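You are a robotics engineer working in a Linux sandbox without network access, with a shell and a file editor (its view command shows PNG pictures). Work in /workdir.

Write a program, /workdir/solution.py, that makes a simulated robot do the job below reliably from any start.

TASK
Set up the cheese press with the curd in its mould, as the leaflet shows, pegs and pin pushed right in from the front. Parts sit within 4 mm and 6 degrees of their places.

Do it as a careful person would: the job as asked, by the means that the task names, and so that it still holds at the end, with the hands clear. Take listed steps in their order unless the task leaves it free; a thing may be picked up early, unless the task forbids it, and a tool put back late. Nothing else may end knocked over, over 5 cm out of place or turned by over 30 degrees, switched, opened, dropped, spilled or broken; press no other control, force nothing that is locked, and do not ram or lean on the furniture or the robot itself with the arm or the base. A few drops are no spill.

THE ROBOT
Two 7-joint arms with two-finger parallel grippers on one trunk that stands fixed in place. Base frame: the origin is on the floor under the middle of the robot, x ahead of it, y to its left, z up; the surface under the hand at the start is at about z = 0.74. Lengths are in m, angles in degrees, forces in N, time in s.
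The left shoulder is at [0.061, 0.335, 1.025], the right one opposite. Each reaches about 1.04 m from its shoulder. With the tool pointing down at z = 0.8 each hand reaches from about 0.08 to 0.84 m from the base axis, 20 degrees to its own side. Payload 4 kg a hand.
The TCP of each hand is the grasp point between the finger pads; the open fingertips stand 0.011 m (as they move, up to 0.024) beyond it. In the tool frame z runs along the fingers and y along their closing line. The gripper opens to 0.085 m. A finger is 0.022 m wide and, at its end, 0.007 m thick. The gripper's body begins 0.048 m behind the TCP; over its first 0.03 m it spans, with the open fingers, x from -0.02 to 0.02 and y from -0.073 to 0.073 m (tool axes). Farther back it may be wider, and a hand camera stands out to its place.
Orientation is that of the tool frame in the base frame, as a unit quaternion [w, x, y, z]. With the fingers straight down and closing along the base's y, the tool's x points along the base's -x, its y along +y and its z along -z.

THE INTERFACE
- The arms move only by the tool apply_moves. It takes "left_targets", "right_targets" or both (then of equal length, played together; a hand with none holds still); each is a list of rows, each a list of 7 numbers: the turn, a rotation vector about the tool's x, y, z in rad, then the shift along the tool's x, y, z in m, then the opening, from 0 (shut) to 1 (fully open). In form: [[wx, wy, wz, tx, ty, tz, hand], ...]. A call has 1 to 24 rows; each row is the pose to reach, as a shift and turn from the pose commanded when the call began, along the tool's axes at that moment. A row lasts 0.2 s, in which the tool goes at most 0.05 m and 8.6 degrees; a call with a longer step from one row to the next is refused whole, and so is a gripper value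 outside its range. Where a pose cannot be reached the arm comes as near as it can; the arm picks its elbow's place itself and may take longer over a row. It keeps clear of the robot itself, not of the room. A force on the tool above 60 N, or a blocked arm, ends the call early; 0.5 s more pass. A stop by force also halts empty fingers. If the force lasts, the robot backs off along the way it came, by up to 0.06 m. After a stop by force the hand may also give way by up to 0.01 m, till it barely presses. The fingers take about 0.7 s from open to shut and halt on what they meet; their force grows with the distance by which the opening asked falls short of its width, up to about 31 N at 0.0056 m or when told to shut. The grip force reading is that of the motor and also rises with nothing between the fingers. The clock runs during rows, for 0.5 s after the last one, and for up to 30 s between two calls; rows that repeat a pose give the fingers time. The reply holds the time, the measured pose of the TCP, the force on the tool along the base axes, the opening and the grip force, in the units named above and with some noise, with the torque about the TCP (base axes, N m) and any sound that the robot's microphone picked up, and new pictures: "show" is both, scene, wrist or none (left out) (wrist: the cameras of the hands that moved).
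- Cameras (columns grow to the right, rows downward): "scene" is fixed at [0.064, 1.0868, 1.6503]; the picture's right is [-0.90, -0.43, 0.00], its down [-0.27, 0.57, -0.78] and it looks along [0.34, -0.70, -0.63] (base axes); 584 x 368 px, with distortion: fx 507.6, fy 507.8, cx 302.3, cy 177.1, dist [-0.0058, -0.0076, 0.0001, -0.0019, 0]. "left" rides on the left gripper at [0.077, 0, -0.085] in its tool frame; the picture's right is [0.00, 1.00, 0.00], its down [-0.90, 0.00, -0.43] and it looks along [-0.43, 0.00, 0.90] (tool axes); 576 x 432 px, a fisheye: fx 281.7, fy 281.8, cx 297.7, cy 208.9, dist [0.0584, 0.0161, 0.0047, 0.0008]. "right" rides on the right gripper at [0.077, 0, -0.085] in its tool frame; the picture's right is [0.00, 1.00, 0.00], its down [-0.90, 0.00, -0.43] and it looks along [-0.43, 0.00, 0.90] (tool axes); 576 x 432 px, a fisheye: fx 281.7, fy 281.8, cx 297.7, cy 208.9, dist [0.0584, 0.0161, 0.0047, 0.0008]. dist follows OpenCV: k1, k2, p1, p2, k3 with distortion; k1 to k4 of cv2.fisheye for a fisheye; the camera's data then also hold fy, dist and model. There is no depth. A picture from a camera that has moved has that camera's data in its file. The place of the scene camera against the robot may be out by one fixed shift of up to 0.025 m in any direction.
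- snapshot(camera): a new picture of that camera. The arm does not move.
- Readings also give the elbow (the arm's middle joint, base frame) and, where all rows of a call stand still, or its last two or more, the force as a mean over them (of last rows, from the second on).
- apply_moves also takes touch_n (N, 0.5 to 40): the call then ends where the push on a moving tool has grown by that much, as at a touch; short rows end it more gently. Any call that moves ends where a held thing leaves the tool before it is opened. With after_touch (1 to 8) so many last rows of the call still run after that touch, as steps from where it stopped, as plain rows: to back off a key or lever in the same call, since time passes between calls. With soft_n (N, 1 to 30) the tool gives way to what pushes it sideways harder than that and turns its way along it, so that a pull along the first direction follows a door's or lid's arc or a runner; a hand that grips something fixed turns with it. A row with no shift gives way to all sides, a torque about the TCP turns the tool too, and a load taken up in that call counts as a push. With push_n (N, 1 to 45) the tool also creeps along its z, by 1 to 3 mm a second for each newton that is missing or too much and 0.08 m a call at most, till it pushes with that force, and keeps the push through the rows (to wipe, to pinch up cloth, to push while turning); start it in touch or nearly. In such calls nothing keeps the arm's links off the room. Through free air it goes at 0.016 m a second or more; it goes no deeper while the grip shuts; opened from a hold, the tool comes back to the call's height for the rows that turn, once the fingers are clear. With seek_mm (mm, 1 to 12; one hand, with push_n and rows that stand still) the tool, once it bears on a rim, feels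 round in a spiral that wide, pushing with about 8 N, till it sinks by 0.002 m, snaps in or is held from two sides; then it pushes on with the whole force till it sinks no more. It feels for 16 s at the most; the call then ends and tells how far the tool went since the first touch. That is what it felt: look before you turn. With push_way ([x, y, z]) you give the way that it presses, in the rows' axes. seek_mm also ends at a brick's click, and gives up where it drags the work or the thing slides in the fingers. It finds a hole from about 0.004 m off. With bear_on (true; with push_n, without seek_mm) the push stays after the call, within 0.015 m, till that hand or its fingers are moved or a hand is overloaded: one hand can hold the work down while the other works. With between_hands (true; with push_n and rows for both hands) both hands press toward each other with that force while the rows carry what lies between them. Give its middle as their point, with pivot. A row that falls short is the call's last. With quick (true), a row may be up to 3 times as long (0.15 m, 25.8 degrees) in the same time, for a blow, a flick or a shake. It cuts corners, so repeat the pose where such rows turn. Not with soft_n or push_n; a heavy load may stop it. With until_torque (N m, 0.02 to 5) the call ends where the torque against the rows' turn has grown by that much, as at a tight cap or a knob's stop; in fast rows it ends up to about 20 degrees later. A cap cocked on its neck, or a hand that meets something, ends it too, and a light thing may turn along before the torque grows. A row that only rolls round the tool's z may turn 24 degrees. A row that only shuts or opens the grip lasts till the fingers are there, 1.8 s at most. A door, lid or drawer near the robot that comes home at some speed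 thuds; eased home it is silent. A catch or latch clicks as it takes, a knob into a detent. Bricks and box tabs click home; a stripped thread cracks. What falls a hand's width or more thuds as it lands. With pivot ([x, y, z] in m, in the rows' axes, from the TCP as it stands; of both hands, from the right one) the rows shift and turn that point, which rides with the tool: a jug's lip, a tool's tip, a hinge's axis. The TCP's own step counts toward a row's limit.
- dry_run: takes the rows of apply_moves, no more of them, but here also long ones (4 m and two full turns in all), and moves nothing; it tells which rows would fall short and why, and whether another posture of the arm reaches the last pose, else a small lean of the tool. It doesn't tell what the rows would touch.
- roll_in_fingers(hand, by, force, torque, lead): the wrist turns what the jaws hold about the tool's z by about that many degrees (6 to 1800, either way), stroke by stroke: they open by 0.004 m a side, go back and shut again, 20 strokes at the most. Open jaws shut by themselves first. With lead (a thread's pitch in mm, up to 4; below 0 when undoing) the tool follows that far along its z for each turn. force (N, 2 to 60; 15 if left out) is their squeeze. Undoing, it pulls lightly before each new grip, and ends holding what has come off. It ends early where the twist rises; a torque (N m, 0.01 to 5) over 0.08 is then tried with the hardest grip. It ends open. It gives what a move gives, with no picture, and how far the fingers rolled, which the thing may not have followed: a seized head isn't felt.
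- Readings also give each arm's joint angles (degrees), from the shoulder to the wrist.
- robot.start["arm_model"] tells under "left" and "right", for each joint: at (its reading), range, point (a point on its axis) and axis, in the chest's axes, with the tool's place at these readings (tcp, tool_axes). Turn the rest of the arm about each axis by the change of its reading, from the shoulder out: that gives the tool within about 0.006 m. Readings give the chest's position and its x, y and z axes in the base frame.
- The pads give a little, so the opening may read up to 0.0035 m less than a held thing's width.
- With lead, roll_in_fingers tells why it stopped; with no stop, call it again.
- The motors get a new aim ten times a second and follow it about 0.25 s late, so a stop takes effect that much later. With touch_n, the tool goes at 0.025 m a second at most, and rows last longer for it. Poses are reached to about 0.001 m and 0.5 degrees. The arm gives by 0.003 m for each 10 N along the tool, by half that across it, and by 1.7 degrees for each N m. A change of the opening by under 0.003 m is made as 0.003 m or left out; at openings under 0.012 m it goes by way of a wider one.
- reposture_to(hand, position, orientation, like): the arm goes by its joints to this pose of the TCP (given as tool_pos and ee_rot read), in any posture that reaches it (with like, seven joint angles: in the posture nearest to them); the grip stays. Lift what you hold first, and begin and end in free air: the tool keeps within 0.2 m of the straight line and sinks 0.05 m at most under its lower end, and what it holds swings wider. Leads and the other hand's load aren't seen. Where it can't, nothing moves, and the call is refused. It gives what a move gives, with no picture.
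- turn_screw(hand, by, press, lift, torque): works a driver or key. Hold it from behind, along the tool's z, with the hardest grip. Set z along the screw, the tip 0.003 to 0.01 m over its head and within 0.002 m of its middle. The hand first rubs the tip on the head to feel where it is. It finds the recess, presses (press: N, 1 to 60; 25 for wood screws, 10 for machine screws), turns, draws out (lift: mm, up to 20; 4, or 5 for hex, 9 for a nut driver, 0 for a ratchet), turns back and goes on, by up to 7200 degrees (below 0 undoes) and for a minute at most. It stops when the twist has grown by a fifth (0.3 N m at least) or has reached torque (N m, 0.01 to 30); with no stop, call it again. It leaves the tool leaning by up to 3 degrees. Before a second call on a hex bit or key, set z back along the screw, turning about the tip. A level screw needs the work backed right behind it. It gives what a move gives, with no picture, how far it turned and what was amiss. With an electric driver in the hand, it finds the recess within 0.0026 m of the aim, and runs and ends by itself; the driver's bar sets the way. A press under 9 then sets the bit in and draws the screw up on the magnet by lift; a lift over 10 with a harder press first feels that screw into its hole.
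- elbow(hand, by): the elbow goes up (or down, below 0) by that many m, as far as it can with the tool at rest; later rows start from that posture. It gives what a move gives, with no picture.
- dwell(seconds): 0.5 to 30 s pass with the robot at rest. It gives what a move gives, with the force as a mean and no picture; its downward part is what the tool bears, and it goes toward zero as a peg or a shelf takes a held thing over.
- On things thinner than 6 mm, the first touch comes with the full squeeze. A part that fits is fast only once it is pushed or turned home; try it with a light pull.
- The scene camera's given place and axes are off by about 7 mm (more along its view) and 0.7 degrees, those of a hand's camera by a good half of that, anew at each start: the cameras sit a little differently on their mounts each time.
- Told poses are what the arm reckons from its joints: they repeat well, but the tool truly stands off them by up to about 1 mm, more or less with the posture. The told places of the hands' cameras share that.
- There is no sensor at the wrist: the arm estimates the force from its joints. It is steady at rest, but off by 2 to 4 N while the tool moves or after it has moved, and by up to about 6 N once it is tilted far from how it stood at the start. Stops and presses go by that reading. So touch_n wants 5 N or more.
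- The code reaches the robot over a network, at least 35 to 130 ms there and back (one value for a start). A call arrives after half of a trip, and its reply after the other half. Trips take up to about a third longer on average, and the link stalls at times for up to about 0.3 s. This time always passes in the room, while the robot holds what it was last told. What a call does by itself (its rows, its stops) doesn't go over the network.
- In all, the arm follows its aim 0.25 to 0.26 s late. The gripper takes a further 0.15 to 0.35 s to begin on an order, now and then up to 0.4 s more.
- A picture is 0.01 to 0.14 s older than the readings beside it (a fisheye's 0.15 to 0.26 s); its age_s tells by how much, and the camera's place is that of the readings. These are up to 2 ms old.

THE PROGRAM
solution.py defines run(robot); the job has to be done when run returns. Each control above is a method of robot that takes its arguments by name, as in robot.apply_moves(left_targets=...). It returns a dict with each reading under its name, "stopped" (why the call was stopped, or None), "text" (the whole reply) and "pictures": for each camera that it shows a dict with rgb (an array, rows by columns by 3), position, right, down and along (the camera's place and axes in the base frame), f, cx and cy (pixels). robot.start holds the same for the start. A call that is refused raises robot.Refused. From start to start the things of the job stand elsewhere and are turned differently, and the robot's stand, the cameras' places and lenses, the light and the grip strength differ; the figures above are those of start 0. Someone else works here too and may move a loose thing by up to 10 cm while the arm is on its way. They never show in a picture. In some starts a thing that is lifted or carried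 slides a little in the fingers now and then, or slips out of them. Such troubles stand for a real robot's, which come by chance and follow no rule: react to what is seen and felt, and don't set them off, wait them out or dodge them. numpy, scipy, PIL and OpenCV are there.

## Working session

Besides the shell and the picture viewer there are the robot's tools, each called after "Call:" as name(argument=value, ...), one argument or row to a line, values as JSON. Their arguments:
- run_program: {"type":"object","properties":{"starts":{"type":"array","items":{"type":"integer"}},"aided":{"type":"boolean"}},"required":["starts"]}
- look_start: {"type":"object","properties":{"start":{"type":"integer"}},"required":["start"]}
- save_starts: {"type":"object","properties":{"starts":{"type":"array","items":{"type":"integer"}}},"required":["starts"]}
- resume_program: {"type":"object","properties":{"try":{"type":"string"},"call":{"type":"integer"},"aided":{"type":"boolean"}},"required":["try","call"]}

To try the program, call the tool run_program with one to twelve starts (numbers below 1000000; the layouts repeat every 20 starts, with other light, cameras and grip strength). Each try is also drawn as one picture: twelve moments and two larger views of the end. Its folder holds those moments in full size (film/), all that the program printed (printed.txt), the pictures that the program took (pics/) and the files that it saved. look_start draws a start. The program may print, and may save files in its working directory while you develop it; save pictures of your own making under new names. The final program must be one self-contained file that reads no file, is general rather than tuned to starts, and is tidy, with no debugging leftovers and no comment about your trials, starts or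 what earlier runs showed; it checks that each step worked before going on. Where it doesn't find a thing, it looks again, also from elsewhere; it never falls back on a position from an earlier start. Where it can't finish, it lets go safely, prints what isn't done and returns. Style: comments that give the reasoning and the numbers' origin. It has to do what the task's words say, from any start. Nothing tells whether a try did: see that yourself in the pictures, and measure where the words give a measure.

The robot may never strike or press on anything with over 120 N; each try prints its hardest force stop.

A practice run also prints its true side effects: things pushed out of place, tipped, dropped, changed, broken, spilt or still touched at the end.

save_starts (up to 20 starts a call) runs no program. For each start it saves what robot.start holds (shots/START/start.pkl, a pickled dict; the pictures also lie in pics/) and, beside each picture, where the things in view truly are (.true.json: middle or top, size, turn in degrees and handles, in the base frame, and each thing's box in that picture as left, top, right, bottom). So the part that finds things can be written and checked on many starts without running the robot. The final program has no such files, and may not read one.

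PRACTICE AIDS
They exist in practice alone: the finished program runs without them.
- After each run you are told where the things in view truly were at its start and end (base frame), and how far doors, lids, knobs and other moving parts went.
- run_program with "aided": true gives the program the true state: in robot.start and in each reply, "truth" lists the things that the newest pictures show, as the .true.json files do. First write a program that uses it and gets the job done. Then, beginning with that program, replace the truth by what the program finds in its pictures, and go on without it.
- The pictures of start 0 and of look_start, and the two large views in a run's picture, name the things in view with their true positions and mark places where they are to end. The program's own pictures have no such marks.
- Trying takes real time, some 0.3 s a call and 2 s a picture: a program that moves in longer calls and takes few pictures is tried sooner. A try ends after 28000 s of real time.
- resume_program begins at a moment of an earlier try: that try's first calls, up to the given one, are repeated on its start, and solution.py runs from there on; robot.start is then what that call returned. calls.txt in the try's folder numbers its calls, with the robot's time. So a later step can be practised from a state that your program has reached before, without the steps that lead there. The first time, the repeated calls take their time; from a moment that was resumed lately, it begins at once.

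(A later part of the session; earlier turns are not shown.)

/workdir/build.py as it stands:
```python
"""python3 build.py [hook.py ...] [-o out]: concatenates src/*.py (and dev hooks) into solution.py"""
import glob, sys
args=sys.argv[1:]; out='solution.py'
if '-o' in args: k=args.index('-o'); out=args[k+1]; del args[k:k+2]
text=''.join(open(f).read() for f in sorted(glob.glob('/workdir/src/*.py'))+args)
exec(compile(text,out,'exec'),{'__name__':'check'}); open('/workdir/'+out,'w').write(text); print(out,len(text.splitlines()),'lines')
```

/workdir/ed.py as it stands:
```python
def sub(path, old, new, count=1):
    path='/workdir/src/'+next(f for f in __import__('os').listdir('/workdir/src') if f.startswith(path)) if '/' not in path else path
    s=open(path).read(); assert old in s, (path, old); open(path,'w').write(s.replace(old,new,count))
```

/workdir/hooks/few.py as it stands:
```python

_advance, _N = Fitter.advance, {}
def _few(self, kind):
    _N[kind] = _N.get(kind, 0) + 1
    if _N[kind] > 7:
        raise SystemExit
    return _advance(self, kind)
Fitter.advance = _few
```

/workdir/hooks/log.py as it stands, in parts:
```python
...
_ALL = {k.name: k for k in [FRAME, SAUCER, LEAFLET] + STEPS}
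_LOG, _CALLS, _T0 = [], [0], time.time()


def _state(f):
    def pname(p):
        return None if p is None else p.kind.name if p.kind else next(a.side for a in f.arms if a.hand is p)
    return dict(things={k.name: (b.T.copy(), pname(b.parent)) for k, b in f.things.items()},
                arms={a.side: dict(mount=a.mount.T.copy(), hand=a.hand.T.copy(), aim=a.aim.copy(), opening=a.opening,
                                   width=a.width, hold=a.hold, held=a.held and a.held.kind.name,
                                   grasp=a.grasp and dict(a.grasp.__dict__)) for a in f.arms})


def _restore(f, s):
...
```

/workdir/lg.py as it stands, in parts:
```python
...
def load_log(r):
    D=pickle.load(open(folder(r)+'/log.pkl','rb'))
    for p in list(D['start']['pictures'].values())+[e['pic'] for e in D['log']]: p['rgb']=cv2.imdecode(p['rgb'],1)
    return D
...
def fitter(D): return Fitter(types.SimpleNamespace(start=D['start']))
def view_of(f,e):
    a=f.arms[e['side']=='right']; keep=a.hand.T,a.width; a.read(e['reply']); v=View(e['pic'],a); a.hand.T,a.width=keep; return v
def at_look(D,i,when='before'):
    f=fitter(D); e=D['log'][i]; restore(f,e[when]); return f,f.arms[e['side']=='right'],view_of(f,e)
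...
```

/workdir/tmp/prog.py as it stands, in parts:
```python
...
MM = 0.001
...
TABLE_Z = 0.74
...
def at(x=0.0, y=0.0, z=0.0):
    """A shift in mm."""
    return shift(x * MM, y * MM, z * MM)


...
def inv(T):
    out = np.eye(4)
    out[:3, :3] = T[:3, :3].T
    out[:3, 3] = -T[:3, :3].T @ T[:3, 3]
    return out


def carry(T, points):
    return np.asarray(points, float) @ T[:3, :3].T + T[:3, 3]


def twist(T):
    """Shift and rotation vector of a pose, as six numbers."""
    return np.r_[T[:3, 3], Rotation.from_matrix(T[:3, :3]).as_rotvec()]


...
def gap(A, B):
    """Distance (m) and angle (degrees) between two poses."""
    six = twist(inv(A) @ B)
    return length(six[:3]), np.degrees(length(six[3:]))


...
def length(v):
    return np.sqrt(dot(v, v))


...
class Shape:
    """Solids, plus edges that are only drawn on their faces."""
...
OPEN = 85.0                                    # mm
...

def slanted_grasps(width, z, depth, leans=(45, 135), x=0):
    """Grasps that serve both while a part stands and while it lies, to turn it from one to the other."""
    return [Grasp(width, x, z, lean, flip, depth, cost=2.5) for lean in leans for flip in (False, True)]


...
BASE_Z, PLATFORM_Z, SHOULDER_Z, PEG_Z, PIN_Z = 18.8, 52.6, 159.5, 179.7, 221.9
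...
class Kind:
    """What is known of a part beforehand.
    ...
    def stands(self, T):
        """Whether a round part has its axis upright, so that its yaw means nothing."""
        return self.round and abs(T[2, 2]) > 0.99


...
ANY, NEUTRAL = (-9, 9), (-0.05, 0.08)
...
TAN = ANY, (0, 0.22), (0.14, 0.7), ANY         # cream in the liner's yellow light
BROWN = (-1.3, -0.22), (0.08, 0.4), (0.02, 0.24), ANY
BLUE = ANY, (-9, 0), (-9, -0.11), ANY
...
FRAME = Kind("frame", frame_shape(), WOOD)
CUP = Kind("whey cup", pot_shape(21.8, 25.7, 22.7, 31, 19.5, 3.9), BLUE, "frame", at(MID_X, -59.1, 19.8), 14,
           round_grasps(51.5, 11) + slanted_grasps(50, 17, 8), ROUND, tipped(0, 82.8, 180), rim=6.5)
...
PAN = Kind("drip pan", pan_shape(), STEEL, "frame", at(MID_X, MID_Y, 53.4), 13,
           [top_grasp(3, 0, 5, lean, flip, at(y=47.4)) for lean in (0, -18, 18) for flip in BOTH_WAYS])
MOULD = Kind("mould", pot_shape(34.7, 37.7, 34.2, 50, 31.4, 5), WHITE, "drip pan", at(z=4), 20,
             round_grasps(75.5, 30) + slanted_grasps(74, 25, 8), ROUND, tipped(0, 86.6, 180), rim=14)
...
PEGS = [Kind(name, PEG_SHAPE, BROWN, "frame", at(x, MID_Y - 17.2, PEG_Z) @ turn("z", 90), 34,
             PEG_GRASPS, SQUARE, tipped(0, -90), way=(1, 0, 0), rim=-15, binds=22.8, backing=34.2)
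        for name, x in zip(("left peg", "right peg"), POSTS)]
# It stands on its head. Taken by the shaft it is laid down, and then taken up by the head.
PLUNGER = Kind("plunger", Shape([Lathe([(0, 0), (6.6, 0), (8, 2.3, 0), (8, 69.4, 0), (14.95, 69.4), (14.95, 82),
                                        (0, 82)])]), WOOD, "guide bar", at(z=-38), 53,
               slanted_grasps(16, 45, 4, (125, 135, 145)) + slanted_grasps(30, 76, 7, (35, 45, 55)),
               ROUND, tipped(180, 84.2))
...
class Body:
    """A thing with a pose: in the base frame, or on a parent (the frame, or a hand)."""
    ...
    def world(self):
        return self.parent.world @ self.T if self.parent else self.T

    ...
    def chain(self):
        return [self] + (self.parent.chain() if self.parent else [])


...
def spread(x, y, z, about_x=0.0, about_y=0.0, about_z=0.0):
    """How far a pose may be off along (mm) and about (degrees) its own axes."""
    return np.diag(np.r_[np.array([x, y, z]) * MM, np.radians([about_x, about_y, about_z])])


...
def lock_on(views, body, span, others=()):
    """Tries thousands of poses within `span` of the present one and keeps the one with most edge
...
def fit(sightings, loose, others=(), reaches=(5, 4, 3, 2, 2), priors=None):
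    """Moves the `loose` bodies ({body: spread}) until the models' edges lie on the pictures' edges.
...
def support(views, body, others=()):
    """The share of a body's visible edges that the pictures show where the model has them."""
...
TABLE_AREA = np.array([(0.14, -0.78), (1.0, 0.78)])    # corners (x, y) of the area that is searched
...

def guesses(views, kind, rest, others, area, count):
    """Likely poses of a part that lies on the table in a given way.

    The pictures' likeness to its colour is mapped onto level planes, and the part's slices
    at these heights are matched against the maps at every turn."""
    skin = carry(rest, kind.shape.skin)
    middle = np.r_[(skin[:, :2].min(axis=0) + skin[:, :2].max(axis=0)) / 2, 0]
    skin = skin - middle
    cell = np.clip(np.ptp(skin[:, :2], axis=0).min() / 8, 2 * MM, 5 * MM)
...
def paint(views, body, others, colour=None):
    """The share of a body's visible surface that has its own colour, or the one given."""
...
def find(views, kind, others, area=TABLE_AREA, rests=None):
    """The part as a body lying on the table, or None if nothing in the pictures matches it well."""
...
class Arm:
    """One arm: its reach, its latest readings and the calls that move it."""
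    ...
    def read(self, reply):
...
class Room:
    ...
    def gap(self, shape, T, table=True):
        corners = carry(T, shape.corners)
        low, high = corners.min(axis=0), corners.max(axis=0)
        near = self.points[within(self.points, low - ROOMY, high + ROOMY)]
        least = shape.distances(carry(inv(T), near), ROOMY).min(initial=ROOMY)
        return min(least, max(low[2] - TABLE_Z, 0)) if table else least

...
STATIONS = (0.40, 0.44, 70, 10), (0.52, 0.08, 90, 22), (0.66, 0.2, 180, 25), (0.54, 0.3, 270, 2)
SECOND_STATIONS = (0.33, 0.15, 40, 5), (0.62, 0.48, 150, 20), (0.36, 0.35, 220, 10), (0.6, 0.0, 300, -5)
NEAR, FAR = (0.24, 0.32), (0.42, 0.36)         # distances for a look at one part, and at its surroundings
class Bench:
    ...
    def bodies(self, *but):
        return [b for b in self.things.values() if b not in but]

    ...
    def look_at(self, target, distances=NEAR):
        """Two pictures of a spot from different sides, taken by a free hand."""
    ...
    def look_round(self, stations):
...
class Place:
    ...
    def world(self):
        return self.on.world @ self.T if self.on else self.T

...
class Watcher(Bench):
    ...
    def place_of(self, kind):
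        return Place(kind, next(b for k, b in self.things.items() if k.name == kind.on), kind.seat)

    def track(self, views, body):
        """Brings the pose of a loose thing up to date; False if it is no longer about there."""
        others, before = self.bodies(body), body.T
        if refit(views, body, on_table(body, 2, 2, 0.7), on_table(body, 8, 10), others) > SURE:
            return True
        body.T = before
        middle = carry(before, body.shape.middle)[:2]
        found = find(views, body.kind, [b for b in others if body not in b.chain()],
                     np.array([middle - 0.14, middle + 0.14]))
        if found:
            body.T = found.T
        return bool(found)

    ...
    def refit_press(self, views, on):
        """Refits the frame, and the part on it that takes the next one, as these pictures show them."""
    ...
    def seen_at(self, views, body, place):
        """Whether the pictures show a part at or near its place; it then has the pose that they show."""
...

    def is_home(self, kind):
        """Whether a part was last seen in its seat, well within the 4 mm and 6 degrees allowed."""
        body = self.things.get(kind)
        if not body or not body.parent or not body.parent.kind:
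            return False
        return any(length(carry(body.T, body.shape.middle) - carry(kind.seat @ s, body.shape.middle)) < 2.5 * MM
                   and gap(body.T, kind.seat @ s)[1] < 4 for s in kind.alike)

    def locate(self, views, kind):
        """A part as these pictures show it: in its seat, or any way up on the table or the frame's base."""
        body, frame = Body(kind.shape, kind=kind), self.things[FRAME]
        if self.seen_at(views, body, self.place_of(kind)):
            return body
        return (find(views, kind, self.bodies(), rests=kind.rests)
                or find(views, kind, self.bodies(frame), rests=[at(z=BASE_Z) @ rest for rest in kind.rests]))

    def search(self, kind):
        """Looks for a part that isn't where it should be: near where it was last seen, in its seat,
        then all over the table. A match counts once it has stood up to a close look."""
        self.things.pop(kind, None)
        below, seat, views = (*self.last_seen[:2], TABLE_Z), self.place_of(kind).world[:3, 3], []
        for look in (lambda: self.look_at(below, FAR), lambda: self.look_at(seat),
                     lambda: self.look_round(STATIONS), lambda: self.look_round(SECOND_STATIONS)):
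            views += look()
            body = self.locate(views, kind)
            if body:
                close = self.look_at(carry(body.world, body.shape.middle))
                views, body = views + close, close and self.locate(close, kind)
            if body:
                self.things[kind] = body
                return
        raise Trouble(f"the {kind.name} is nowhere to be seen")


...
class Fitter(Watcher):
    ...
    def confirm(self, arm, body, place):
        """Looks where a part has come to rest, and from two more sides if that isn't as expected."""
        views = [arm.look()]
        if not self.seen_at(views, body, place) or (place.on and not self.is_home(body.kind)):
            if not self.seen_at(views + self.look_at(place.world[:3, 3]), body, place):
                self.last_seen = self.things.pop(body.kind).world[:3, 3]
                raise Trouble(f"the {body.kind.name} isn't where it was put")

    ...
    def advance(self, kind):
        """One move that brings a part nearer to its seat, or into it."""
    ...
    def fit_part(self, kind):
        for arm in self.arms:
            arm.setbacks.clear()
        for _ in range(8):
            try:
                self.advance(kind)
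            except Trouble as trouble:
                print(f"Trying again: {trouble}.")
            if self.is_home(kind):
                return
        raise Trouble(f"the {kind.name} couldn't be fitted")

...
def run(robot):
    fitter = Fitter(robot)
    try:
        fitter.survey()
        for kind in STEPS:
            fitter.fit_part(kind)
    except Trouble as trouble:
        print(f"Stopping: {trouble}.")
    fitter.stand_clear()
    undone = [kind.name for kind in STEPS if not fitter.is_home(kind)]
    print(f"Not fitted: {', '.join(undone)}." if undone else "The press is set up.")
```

```bash
cd /workdir; for r in runs/04[3-9]*; do grep -H -B3 "left the tool" $r/trace.txt 2>/dev/null | grep -v "^--" | sed -E 's/runs\/([0-9a-z_]+)\/trace.txt[-:]/\1 /; s/\[[^]]*\] +pos/pos/; s/ F \[.*\] w/ w/; s/the held thing.*/LEFT/' | cut -c1-150; done | tail -48
```

```text
045_start53 520 t=952 r _afollow<look<_look<take 3 [0. 0. 0.] {'show': 'wrist'} pos [ 511.5 -608.6  810.6] w 32.8 g 22.1  
045_start53 522 t=954 r _afollow<travel<bring<put 22 pos [ 504.6 -581.3  845.6] w 24.0 g 0.0 stopped in row 4 (right hand): LEFT
045_start54 133 t=264 l _afollow<look<_look<take 3 [0. 0. 0.] {'show': 'wrist'} pos [471.3 264.4 772.4] w 69.2 g 0.0  
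045_start54 134 t=265 l _afollow<move<take<_dtake 1 pos [471.3 264.4 772.3] w 69.2 g 0.1  
045_start54 135 t=266 l _afollow<set_fingers<grip<take 2 pos [472.  264.4 772.6] w 56.0 g 0.2  
045_start54 136 t=268 l _afollow<set_fingers<grip<take 2 pos [472.1 264.4 772.7] w 49.2 g 1.1 stopped in row 2 (left hand): LEFT
045_start54 185 t=352 r _afollow<look<_look<take 3 [0. 0. 0.] {'show': 'wrist'} pos [ 392.4 -459.1  767.9] w 50.4 g 0.0  
045_start54 186 t=353 r _afollow<move<take<_dtake 1 pos [ 391.5 -459.   767.7] w 50.4 g 0.0  
045_start54 187 t=355 r _afollow<set_fingers<grip<take 2 pos [ 392.  -459.   767.8] w 34.0 g 33.5  
045_start54 188 t=357 r _afollow<move<withdraw<take 8 pos [ 391.5 -458.7  812.4] w 23.6 g 0.1 stopped in row 8 (right hand): LEFT
045_start54 189 t=358 r _afollow<move<withdraw<take 1 pos [ 391.5 -458.7  812.3] w 26.4 g 0.0 stopped in row 1 (right hand): LEFT
045_start54 360 dry left hand would fall short: row 22, 23, 24 (row 22: the arm would meet the other arm; short by 0.02 m and 0.0 degrees; no clear po
045_start54 361 dry left hand would fall short: row 22, 23, 24 (row 22: the arm would meet the other arm; short by 0.007 m and 0.0 degrees; no clear p
045_start54 362 t=642 l _afollow<look<_look<set_down 3 [0. 0. 0.] {'show': 'wrist'} pos [ 530.1 -285.4  863.3] w 16.0 g 30.3  
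045_start54 364 t=645 l _afollow<travel<bring<put 22 pos [ 532.8 -264.4 1017.7] w 5.6 g 0.1 stopped in row 9 (left hand): LEFT
045_start54 570 t=1020 r _afollow<look<_look<take 3 [0. 0. 0.] {'show': 'wrist'} pos [ 571.8 -418.3  765.8] w 49.6 g 0.1  
045_start54 571 t=1021 r _afollow<move<take<_dtake 1 pos [ 571.7 -418.3  764.8] w 49.6 g 0.1  
045_start54 572 t=1023 r _afollow<set_fingers<grip<take 2 pos [ 571.7 -418.4  764.8] w 33.6 g 33.5  
045_start54 573 t=1025 r _afollow<move<withdraw<take 8 pos [ 571.4 -418.1  810.4] w 23.2 g 0.1 stopped in row 8 (right hand): LEFT
045_start55 156 t=308 l _afollow<look<_look<take 3 [0. 0. 0.] {'show': 'wrist'} pos [445.5 500.  768.7] w 69.2 g 0.1  
045_start55 157 t=308 l _afollow<move<take<_dtake 1 pos [445.  501.3 768.2] w 69.2 g 0.0  
045_start55 158 t=310 l _afollow<set_fingers<grip<take 2 pos [444.9 502.4 768.1] w 55.9 g 0.0  
045_start55 159 t=312 l _afollow<set_fingers<grip<take 2 pos [444.2 501.5 768.1] w 49.1 g 6.4 stopped in row 2 (left hand): LEFT
045_start55 160 t=313 l _afollow<move<withdraw<take 8 pos [444.3 501.3 787. ] w 49.1 g 0.1 stopped in row 4 (left hand): LEFT
045_start55 180 t=349 l _afollow<look<_look<take 3 [0. 0. 0.] {'show': 'wrist'} pos [443.6 500.8 767.9] w 69.2 g 0.0  
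045_start55 181 t=350 l _afollow<move<take<_dtake 1 pos [443.6 500.8 767.9] w 69.2 g 0.1  
045_start55 182 t=351 l _afollow<set_fingers<grip<take 2 pos [443.6 501.2 768.2] w 55.9 g 0.1  
045_start55 183 t=353 l _afollow<set_fingers<grip<take 2 pos [443.6 501.1 768.5] w 49.1 g 0.9 stopped in row 2 (left hand): LEFT
049_start65 111 t=227 l _afollow<look<_look<take 3 [0. 0. 0.] {'show': 'wrist'} pos [680.9 157.5 801.3] w 85.3 g 0.0  
049_start65 112 t=228 l _afollow<move<take<_dtake 1 pos [681.1 158.2 800.5] w 85.3 g 0.0  
049_start65 113 t=230 l _afollow<set_fingers<grip<take 2 pos [681.2 158.6 800.5] w 66.4 g 28.8  
049_start65 114 t=232 l _afollow<move<withdraw<take 8 pos [680.6 158.1 845.7] w 55.7 g 0.1 stopped in row 8 (left hand): LEFT
049_start66 217 t=398 l _afollow<set_fingers<grip<take 2 pos [ 422.8 -161.9  768. ] w 13.9 g 40.5  
049_start66 218 t=400 l _afollow<move<withdraw<take 8 pos [ 423.  -161.4  813.1] w 13.9 g 40.6  
049_start66 219 t=401 l _afollow<look<_look<take 3 [0. 0. 0.] {'show': 'wrist'} pos [ 422.8 -161.7  812.9] w 13.9 g 41.3  
049_start66 221 t=405 l _afollow<travel<bring<put 22 pos [425.9  30.1 964.2] w 0.0 g 29.0 stopped in row 14 (left hand): LEFT
049_start66 559 t=1117 l _afollow<set_fingers<grip<take 2 pos [ 554.  -120.7  767.7] w 13.9 g 40.9  
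049_start66 560 t=1119 l _afollow<move<withdraw<take 8 pos [ 554.4 -120.8  813. ] w 13.9 g 40.6  
049_start66 561 t=1120 l _afollow<look<_look<take 3 [0. 0. 0.] {'show': 'wrist'} pos [ 554.3 -120.7  812.5] w 13.9 g 40.9  
049_start66 563 t=1122 l _afollow<travel<bring<put 18 pos [ 554.3 -121.1  913.6] w 0.0 g 32.7 stopped in row 5 (left hand): LEFT
049_start66 671 t=1312 r _afollow<set_fingers<grip<take 2 pos [ 552.5 -240.4  769.9] w 29.5 g 39.5  
049_start66 672 t=1314 r _afollow<move<withdraw<take 8 pos [ 553.2 -240.9  815.7] w 29.5 g 40.2  
049_start66 673 t=1315 r _afollow<look<_look<take 3 [0. 0. 0.] {'show': 'wrist'} pos [ 553.1 -240.9  815.2] w 29.5 g 40.2  
049_start66 675 t=1318 r _afollow<travel<bring<put 22 pos [ 575.9 -246.5  968.5] w 21.7 g 0.1 stopped in row 8 (right hand): LEFT
049_start68 547 t=984 l _afollow<set_fingers<grip<take 2 pos [ 476.1 -356.7  768. ] w 14.1 g 25.5  
049_start68 548 t=986 l _afollow<move<withdraw<take 8 pos [ 475.9 -356.9  813.1] w 14.1 g 25.5  
049_start68 549 t=987 l _afollow<look<_look<take 3 [0. 0. 0.] {'show': 'wrist'} pos [ 475.4 -357.   812.8] w 14.1 g 25.5  
049_start68 551 t=990 l _afollow<travel<bring<put 22 pos [ 463.1 -325.9 1062.4] w 0.0 g 21.1 stopped in row 10 (left hand): LEFT
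```

```bash
cd /workdir; export OMP_NUM_THREADS=1 OPENBLAS_NUM_THREADS=1 PYTHONPATH=$PYTHONPATH:/workdir:/workdir/tmp
cat > tmp/e2.py <<'EOF'
from ed import sub
sub('b', 'BROWN = (-1.3, -0.22), (0.08, 0.4), (0.02, 0.24), ANY', 'BROWN = (-1.3, -0.25), (0.08, 0.4), (0.02, 0.32), ANY')
sub('b', '''# It stands on its head. Taken by the shaft it is laid down, and then taken up by the head.
''', '''# It stands on its head. Taken by the shaft it is laid down, and then taken up by the head,
# preferably so that the head doesn't hide the shaft from the camera.
''')
sub('b', '''slanted_grasps(30, 76, 7, (35, 45, 55)),''', '''slanted_grasps(30, 76, 7, (35, 45, 55), hiding=2.5),''')
sub('b', '''def slanted_grasps(width, z, depth, leans=(45, 135), x=0):''', '''def slanted_grasps(width, z, depth, leans=(45, 135), x=0, hiding=0):''')
sub('b', '''depth, cost=2.5) for lean in leans for flip in (False, True)]''', '''depth, cost=2.5 + hiding * flip) for lean in leans for flip in (False, True)]''')
sub('b', '''CUP = Kind(''', '''UPRIGHTS = Shape(FRAME.shape.solids[1:])       # the frame without its base
CUP = Kind(''')
sub('d', '''def guesses(''', '''def around(point, reach):
    """The area within `reach` of a point."""
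    return np.array([point[:2] - reach, point[:2] + reach])


def guesses(''')
sub('h', '''        middle = carry(before, body.shape.middle)[:2]
        found = find(views, body.kind, [b for b in others if body not in b.chain()],
                     np.array([middle - 0.14, middle + 0.14]))
''', '''        found = find(views, body.kind, [b for b in others if body not in b.chain()],
                     around(carry(before, body.shape.middle), 0.14))
''')
sub('h', '''    def is_home(self, kind):
        """Whether a part was last seen in its seat, well within the 4 mm and 6 degrees allowed."""
        body = self.things.get(kind)
        if not body or not body.parent or not body.parent.kind:
            return False
        return any(length(carry(body.T, body.shape.middle) - carry(kind.seat @ s, body.shape.middle)) < 2.5 * MM
                   and gap(body.T, kind.seat @ s)[1] < 4 for s in kind.alike)

    def locate(self, views, kind):
        """A part as these pictures show it: in its seat, or any way up on the table or the frame's base."""
        body, frame = Body(kind.shape, kind=kind), self.things[FRAME]
        if self.seen_at(views, body, self.place_of(kind)):
            return body
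        return (find(views, kind, self.bodies(), rests=kind.rests)
                or find(views, kind, self.bodies(frame), rests=[at(z=BASE_Z) @ rest for rest in kind.rests]))
''', '''    def is_home(self, kind, share=0.63):
        """Whether a part was last seen in its seat, within a share of the 4 mm and 6 degrees allowed.
        Standing high counts more: it means that the part is perched on something."""
        body = self.things.get(kind)
        if not body or not body.parent or not body.parent.kind:
            return False
        offset = carry(body.T, body.shape.middle) - carry(kind.seat, body.shape.middle)
        return (max(length(offset), offset[2] + 0.8 * MM) < 4 * MM * share
                and min(gap(body.T, kind.seat @ s)[1] for s in kind.alike) < 6 * share)

    def locate(self, views, kind, area):
        """A part as these pictures show it: any way up on the table or the frame's base, or in its seat."""
        body, frame = Body(kind.shape, kind=kind), self.things[FRAME]
        return (find(views, kind, self.bodies(), area, kind.rests)
                or find(views, kind, [Body(UPRIGHTS, frame.T), *self.bodies(frame)], around(frame.T[:3, 3], 0.17),
                        [at(z=BASE_Z) @ rest for rest in kind.rests])
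                or self.seen_at(views, body, self.place_of(kind)) and body)
''')
sub('h', '''        below, seat, views = (*self.last_seen[:2], TABLE_Z), self.place_of(kind).world[:3, 3], []
        for look in (lambda: self.look_at(below, FAR), lambda: self.look_at(seat),
                     lambda: self.look_round(STATIONS), lambda: self.look_round(SECOND_STATIONS)):
            views += look()
            body = self.locate(views, kind)
            if body:
                close = self.look_at(carry(body.world, body.shape.middle))
                views, body = views + close, close and self.locate(close, kind)
''', '''        below, seat, views = np.r_[self.last_seen[:2], TABLE_Z], self.place_of(kind).world[:3, 3], []
        for look, area in ((lambda: self.look_at(below, FAR), around(below, 0.2)),
                           (lambda: self.look_at(seat), around(seat, 0.25)),
                           (lambda: self.look_round(STATIONS), TABLE_AREA),
                           (lambda: self.look_round(SECOND_STATIONS), TABLE_AREA)):
            views += look()
            body = self.locate(views, kind, area)
            if body:
                middle = carry(body.world, body.shape.middle)
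                close = self.look_at(middle)
                views, body = views + close, close and self.locate(close, kind, around(middle, 0.1))
''')
sub('h', '''        """Looks where a part has come to rest, and from two more sides if that isn't as expected."""
        views = [arm.look()]
        if not self.seen_at(views, body, place) or (place.on and not self.is_home(body.kind)):
''', '''        """Looks where a part has come to rest, and from two more sides if that isn't as expected.
        The flat pan always needs them: one picture doesn't show whether it sits on a cleat."""
        views = [arm.look()]
        if not self.seen_at(views, body, place) or place.on and (body.kind is PAN or not self.is_home(body.kind)):
''')
sub('h', '''        for _ in range(8):
            try:
                self.advance(kind)
            except Trouble as trouble:
                print(f"Trying again: {trouble}.")
            if self.is_home(kind):
                return
''', '''        # A part that won't go any nearer is left once it is within the tolerance.
        for share in (0.63,) * 3 + (0.9,) * 9:
            try:
                self.advance(kind)
            except Trouble as trouble:
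                print(f"Trying again: {trouble}.")
            if self.is_home(kind, share):
                return
''')
sub('h', '''    def is_home(self, kind, share=0.63):''', '''    def is_home(self, kind, share=0.63):''')
sub('i', '''if not fitter.is_home(kind)]''', '''if not fitter.is_home(kind, 1)]''')
EOF
python3 tmp/e2.py; cat > tmp/t23.py <<'EOF'
from lg import *
np.set_printoptions(precision=1,suppress=True,linewidth=200)
def six(T): return twist(T)*[1e3,1e3,1e3,57.3,57.3,57.3]
D=load_log('049_start66')
f,a,v=at_look(D,63,'after'); kind=PEGS[0]
for idx in ((62,63),(64,65),(82,83),(103,104),(136,137)):
    views=[view_of(f,D['log'][i]) for i in idx]; t=time.time()
    b=f.locate(views,kind,around(np.array([.426,.03]),0.2))
    print(idx,b and (carry(b.world,b.shape.middle)*1e3,support(views,b,f.bodies()),paint(views,b,f.bodies())),round(time.time()-t,1))
D=load_log('049_start68')
for idx in ((28,),(28,38,39),(28,32,39),(28,47,48),(28,38),(28,32)):
    f,a,v=at_look(D,39,'after'); b=f.things[PAN]
    views=[view_of(f,D['log'][i]) for i in idx]
    ok=f.seen_at(views,b,f.place_of(PAN))
    print(idx,ok,six(inv(PAN.seat)@b.T),round(support(views,b,f.bodies()),2),f.is_home(PAN))
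EOF
python3 tmp/t23.py
```

```text
(62, 63) (array([422.2,  29.1, 765.7]), np.float64(0.6987763426452882), np.float64(0.7667418925255691)) 1.5
(64, 65) (array([422.2,  28.8, 765.7]), np.float64(0.7842487967057232), np.float64(0.7568126593449319)) 1.3
(82, 83) (array([422.1,  29.2, 765.7]), np.float64(0.7173665509443216), np.float64(0.7773241433146086)) 1.5
(103, 104) (array([422.1,  29.1, 765.7]), np.float64(0.6991604261449722), np.float64(0.7721699805148525)) 1.5
(136, 137) (array([369.6,  95.7, 746.9]), np.float64(0.4755274010849267), np.float64(0.34042812819066254)) 0.6
(28,) True [ 0.   0.5  0.4  0.3 -0.4 -0.3] 0.64 True
(28, 38, 39) True [ 0.3  0.6  1.6  0.8 -0.3 -0.6] 0.69 True
(28, 32, 39) True [ 0.2  0.5  1.1  0.9 -0.4 -0.4] 0.61 True
(28, 47, 48) True [ 0.3  0.8  1.7  1.2 -0.2 -0.7] 0.72 True
(28, 38) True [ 0.4  0.4  1.2  0.7 -0.2 -0.6] 0.66 True
(28, 32) True [ 0.1  0.3  1.1  0.4  0.4 -0.3] 0.54 True
```

```bash
cd /workdir; export OMP_NUM_THREADS=1 OPENBLAS_NUM_THREADS=1 PYTHONPATH=$PYTHONPATH:/workdir:/workdir/tmp
cat > tmp/t24.py <<'EOF'
from lg import *
np.set_printoptions(precision=1,suppress=True,linewidth=200)
def six(T): return twist(T)*[1e3,1e3,1e3,57.3,57.3,57.3]
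D=load_log('049_start68')
for idx in ((28,),(28,38,39),(28,32,39),(28,47,48),(28,38),(28,32),(38,39),(47,48)):
    f,a,v=at_look(D,39,'after'); b=f.things[PAN]; o=f.bodies(b)
    views=[view_of(f,D['log'][i]) for i in idx]; f.refit_press(views,f.things[FRAME])
    out=[]
    for mode in range(3):
        b.T=PAN.seat
        if mode==2: lock_on(views,b,spread(4,4,4,4,4,2),o)
        fit([(v,b) for v in views],{b:spread(*[1 if mode==0 else 2.5]*6)},o,(6,4,3,2,2) if mode==0 else (8,7,6,5,4,3,2,2))
        out.append(f'{six(inv(PAN.seat)@b.T)}{support(views,b,o):.2f}')
    print(idx,*out)
f,a,v=at_look(D,39,'after'); print('mould in frame',six(inv(PAN.seat@MOULD.seat)@f.things[PAN].T@f.things[MOULD].T), (f.things[PAN].T@f.things[MOULD].T)[:3,2]*57.3)
EOF
python3 tmp/t24.py; python3 lg.py 049_start68 38 39 -s 2 -c 130,0,470,260
```

```text
(28,) [ 0.   0.5  0.4  0.3 -0.4 -0.3]0.64 [ 0.3  1.   2.3  2.3  0.  -0.8]0.66 [ 0.2  1.   2.3  2.   0.2 -0.6]0.66
(28, 38, 39) [ 0.3  0.6  1.6  0.8 -0.3 -0.6]0.69 [ 0.4  1.   3.1  2.3 -0.1 -0.7]0.74 [ 0.4  1.   3.2  2.3 -0.1 -0.7]0.74
(28, 32, 39) [ 0.2  0.5  1.1  0.9 -0.4 -0.4]0.61 [ 0.4  0.9  2.3  2.4 -0.4 -0.6]0.65 [ 0.4  0.9  2.4  2.6 -0.5 -0.7]0.66
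(28, 47, 48) [ 0.3  0.8  1.7  1.2 -0.2 -0.7]0.72 [ 0.2  1.   2.8  2.4 -0.1 -0.8]0.76 [ 0.2  1.   2.8  2.5 -0.1 -0.8]0.76
(28, 38) [ 0.4  0.4  1.2  0.7 -0.2 -0.6]0.66 [ 0.5  0.9  2.9  2.3  0.2 -0.7]0.73 [ 0.5  1.   3.   2.5  0.1 -0.8]0.73
(28, 32) [ 0.1  0.3  1.1  0.4  0.4 -0.3]0.54 [ 0.5  0.8  2.4  2.3  0.5 -0.8]0.62 [ 0.7  1.   2.6  2.9  0.2 -1. ]0.62
(38, 39) [ 0.2  0.2  0.5 -0.1 -0.  -0.6]0.70 [ 0.2  1.   3.1  2.2 -0.  -0.7]0.77 [ 0.2  1.   3.4  2.5  0.1 -0.7]0.77
(47, 48) [ 0.1  0.7  1.2  0.7  0.  -0.7]0.74 [ 0.1  1.   2.8  2.4  0.1 -0.7]0.79 [ 0.1  1.   2.9  2.5  0.  -0.7]0.79
mould in frame [  -1.    -0.2    2.8    1.5    3.7 -135.7] [ 0.  -3.1 57.2]
```

View /workdir/tmp/a.png

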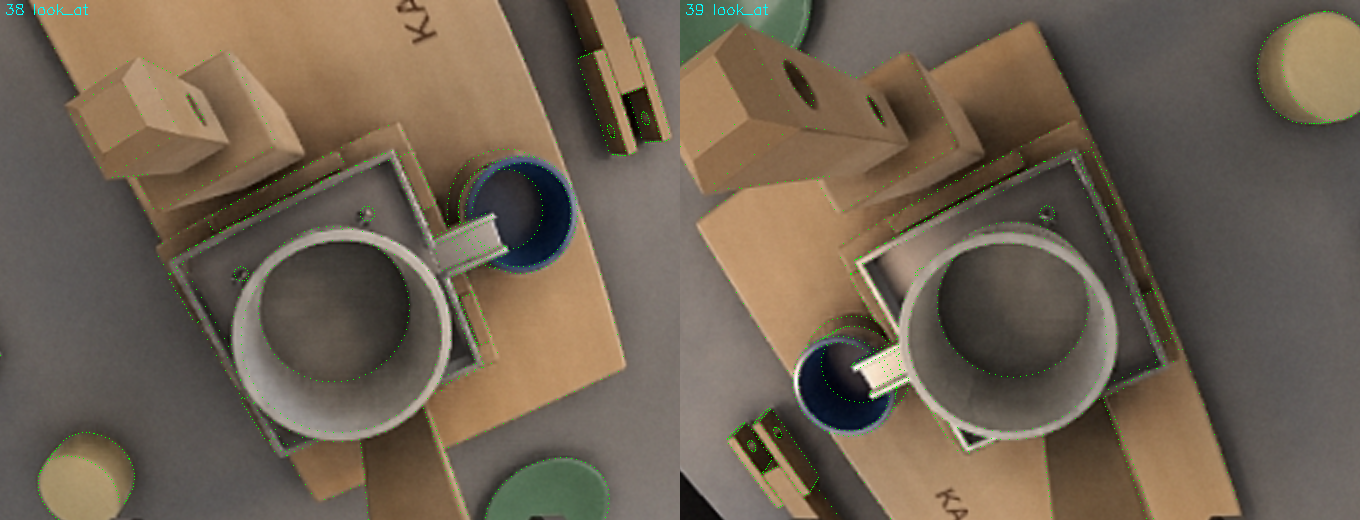

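```bash
cd /workdir; export OMP_NUM_THREADS=1 OPENBLAS_NUM_THREADS=1 PYTHONPATH=$PYTHONPATH:/workdir:/workdir/tmp
cat > tmp/t25.py <<'EOF'
from lg import *
np.set_printoptions(precision=1,suppress=True,linewidth=200)
def six(T): return twist(T)*[1e3,1e3,1e3,57.3,57.3,57.3]
for r in sorted(glob.glob('/workdir/runs/04[359]_*')):
    D=load_log(r); out=[]
    for i,e in enumerate(D['log']):
        if e['step']=='drip pan' and e['who'].startswith('confirm') and e['before']['things']['drip pan'][1]=='frame':
            f,a,v=at_look(D,i,'after'); b=f.things[PAN]; o=f.bodies(b)
            b.T=PAN.seat
            fit([(v,b)],{b:spread(*[2.5]*6)},o,(8,7,6,5,4,3,2,2))
            out.append(f'{six(inv(PAN.seat)@b.T)}{support([v],b,o):.2f}')
    print(r[-11:],*out)
EOF
python3 tmp/t25.py
```

```text
043_start22 [-0.1  0.1  0.4 -0.2 -0.4  0. ]0.67
043_start23 [-0.   0.6  0.3 -0.3 -0.3 -0.3]0.65
043_start27 [-0.4  0.   0.4 -0.5 -0.5 -0.3]0.62
043_start29 [ 0.3 -0.4 -0.3 -0.4  0.   0.4]0.66
045_start50 [-0.3 -0.2 -0.  -0.7  0.6 -0.3]0.50
045_start51 [-0.1  0.4  0.2 -0.2 -0.4  0. ]0.57
045_start52 [ 0.4  0.   0.2  0.1 -0.8  0.9]0.63
045_start53 [-0.4  0.1  0.5  0.6 -0.   0.1]0.67
045_start54 [ 0.6 -0.4 -0.  -0.2 -0.6 -0.2]0.64
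045_start55 [-0.2  0.9  0.1 -0.2 -0.2 -0.1]0.67
045_start56 [ 0.2 -0.3 -0.  -0.2  0.3 -0.1]0.70
045_start57 [ 0.8  0.7  0.7 -0.  -0.3 -0.1]0.69
049_start60 [ 0.2  0.7  0.2 -0.2 -0.4 -0.1]0.63
049_start61 [ 0.2  0.1  0.8 -0.4 -0.4 -0.1]0.63
049_start64 [ 0.7  0.4  0.2 -0.2 -0.2 -0.3]0.65
049_start65 [-0.4  1.   0.3  0.  -0.3 -0.1]0.65
049_start66 [-0.4 -0.9  0.3 -0.3 -0.5 -0.2]0.62
049_start68 [ 0.5  1.   2.3  2.3 -0.4 -0.8]0.65
049_start78 [-0.3 -0.2  0.2 -0.3 -0.4 -0.3]0.64
049_start79 [ 0.2 -0.2  0.2 -0.1 -0.6 -0.1]0.65
```

```bash
cd /workdir; export OMP_NUM_THREADS=1 OPENBLAS_NUM_THREADS=1 PYTHONPATH=$PYTHONPATH:/workdir:/workdir/tmp
cat > tmp/e3.py <<'EOF'
from ed import sub
sub('h', '''        about = np.where(abs(place.own_way)''', '''        if body.kind is PAN:                           # so flat that only a free fit shows an edge that is on the cleats
            fit([(view, body) for view in views], {body: spread(*[2.5] * 6)}, others, (8, 7, 6, 5, 4))
        about = np.where(abs(place.own_way)''')
sub('h', '''        """Looks where a part has come to rest, and from two more sides if that isn't as expected.
        The flat pan always needs them: one picture doesn't show whether it sits on a cleat."""''',
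'''        """Looks where a part has come to rest, and from two more sides if that isn't as expected,
        or if it is the pan, on which all else stands."""''')
sub('h', '''        return (find(views, kind, self.bodies(), area, kind.rests)
                or find(views, kind, [Body(UPRIGHTS, frame.T), *self.bodies(frame)], around(frame.T[:3, 3], 0.17),
                        [at(z=BASE_Z) @ rest for rest in kind.rests])
                or self.seen_at(views, body, self.place_of(kind)) and body)
''', '''        found = (find(views, kind, self.bodies(), area, kind.rests),
                 find(views, kind, [Body(UPRIGHTS, frame.T), *self.bodies(frame)], around(frame.T[:3, 3], 0.17),
                      [at(z=BASE_Z) @ rest for rest in kind.rests]),
                 self.seen_at(views, body, self.place_of(kind)) and body)
        return max(filter(None, found), key=lambda b: support(views, b, self.bodies()), default=None)
''')
EOF
python3 tmp/e3.py; python3 tmp/t23.py
cat > hooks/drop.py <<'EOF'

# dev only: lets go of parts on the way, to practise the recovery
_DROP = dict(plan=None, done=set(), run=0.0, last=None)
_DROP_P, _DROP_ONLY = 0.5, None
_follow2 = Arm.follow
def _dropping(arm, poses, **o):
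    d = _DROP
    if d['plan'] is None:
        rng = np.random.default_rng(int(abs(arm.robot.start['left_tool_pos'][0] * 1e4) + np.asarray(arm.robot.start['pictures']['left']['rgb']).sum()) + _CALLS[0])
        d['plan'] = {k: rng.uniform(0.0, 0.33) for k in _ALL.values() if (k.name in _DROP_ONLY if _DROP_ONLY else rng.random() < _DROP_P)}
    kind = arm.held and arm.held.kind
    names = [fr.name for fr in traceback.extract_stack()]
    if not kind or kind not in d['plan'] or kind in d['done'] or 'travel' not in names:
        return _follow2(arm, poses, **o)
    steps = np.cumsum([gap(A, B)[0] for A, B in zip([arm.aim, *poses], poses)])
    k = int(np.searchsorted(steps, d['plan'][kind]))
    if k >= len(poses):
        return _follow2(arm, poses, **o)
    d['done'].add(kind)
    k = max(k - 2, 0)
    first = max(k - 6, 0)
    if first: _follow2(arm, poses[:first])
    chunk = (poses[first:] + [poses[-1]] * 4)[:k - first + 4]
    rows = arm.rows(chunk)
    for row in rows[k - first:]:
        row[6] = min((arm.width + 8) / OPEN, 1.0)
    arm.read(arm.robot.apply_moves(**{arm.side + '_targets': rows}))
    arm.aim = arm.hand.T if arm.reply['stopped'] else chunk[-1]
    print(f'DROP{arm.hand.T[:3, 3] * 1e3}', end=' ')
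    _follow2(arm, [arm.aim] * 3)
    return 'the held thing left the tool'
Arm.follow = _dropping
EOF
sed -i 's/_N\[kind\] > 7/_N[kind] > 8/' hooks/few.py
python3 - <<'EOF'
from ed import sub
# a quieter log: the full story goes to a file, only the troubles are printed
sub('/workdir/hooks/log.py', '''_LOG, _CALLS, _T0 = [], [0], time.time()
''', '''_LOG, _CALLS, _T0 = [], [0], time.time()
import builtins
_STORY = []
def print(*a, **k):
    if 'file' in k: return builtins.print(*a, **k)
    text = ' '.join(map(str, a))
    with open('story.txt', 'a' if _STORY else 'w') as f: f.write(text + k.get('end', '\\n'))
    _STORY.append(1)
    if not text.lstrip().startswith(('in:', 'seen', 'L', 'hold', 'BACK', '[', 'l', 'r', 'Trying again: the left arm was', 'Trying again: the right arm was', 'SEARCH')) or 'end call' in text or text.startswith('Looking'):
        builtins.print(text.replace('Trying again: ', '').replace(' has slipped out of the fingers', ' slipped'), end=' ')
''')
EOF
python3 build.py hooks/log.py hooks/few.py hooks/drop.py
```

```text
(62, 63) (array([422.2,  29.1, 765.7]), np.float64(0.6987763426452882), np.float64(0.7667418925255691)) 1.8
(64, 65) (array([422.2,  28.8, 765.7]), np.float64(0.783136419107495), np.float64(0.7723165353139242)) 1.6
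(82, 83) (array([422.1,  29.3, 765.7]), np.float64(0.7186448041914836), np.float64(0.7727558764151341)) 1.7
(103, 104) (array([422.1,  29.1, 765.7]), np.float64(0.6990319627676678), np.float64(0.7721699805148525)) 1.7
(136, 137) (array([421.4,  28.8, 765.7]), np.float64(0.7884818396801146), np.float64(0.5867561125519252)) 1.3
(28,) True [ 0.3  1.   2.4  2.5 -0.  -0.8] 0.67 False
(28, 38, 39) True [ 0.4  1.   3.1  2.3 -0.1 -0.7] 0.74 False
(28, 32, 39) True [ 0.4  0.9  2.3  2.4 -0.5 -0.7] 0.66 True
(28, 47, 48) True [ 0.2  1.   2.8  2.4 -0.1 -0.8] 0.76 False
(28, 38) True [ 0.5  0.9  2.9  2.5  0.1 -0.7] 0.73 False
(28, 32) True [ 0.6  0.9  2.6  2.5  0.4 -0.9] 0.62 False
solution.py 2164 lines
```

```bash
cd /workdir; export OMP_NUM_THREADS=1 OPENBLAS_NUM_THREADS=1 PYTHONPATH=$PYTHONPATH:/workdir:/workdir/tmp
python3 - <<'EOF'
from ed import sub
sub('h', '''        return (max(length(offset), offset[2] + 0.8 * MM) < 4 * MM * share''', '''        return (max(length(offset), (body.T - kind.seat)[2, 3] + 0.8 * MM) < 4 * MM * share''')
EOF
python3 tmp/t23.py | tail -6; python3 build.py hooks/log.py hooks/few.py hooks/drop.py
```

```text
(28,) True [ 0.3  1.   2.4  2.5 -0.  -0.8] 0.67 False
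(28, 38, 39) True [ 0.4  1.   3.1  2.3 -0.1 -0.7] 0.74 False
(28, 32, 39) True [ 0.4  0.9  2.3  2.4 -0.5 -0.7] 0.66 False
(28, 47, 48) True [ 0.2  1.   2.8  2.4 -0.1 -0.8] 0.76 False
(28, 38) True [ 0.5  0.9  2.9  2.5  0.1 -0.7] 0.73 False
(28, 32) True [ 0.6  0.9  2.6  2.5  0.4 -0.9] 0.62 False
solution.py 2164 lines
```

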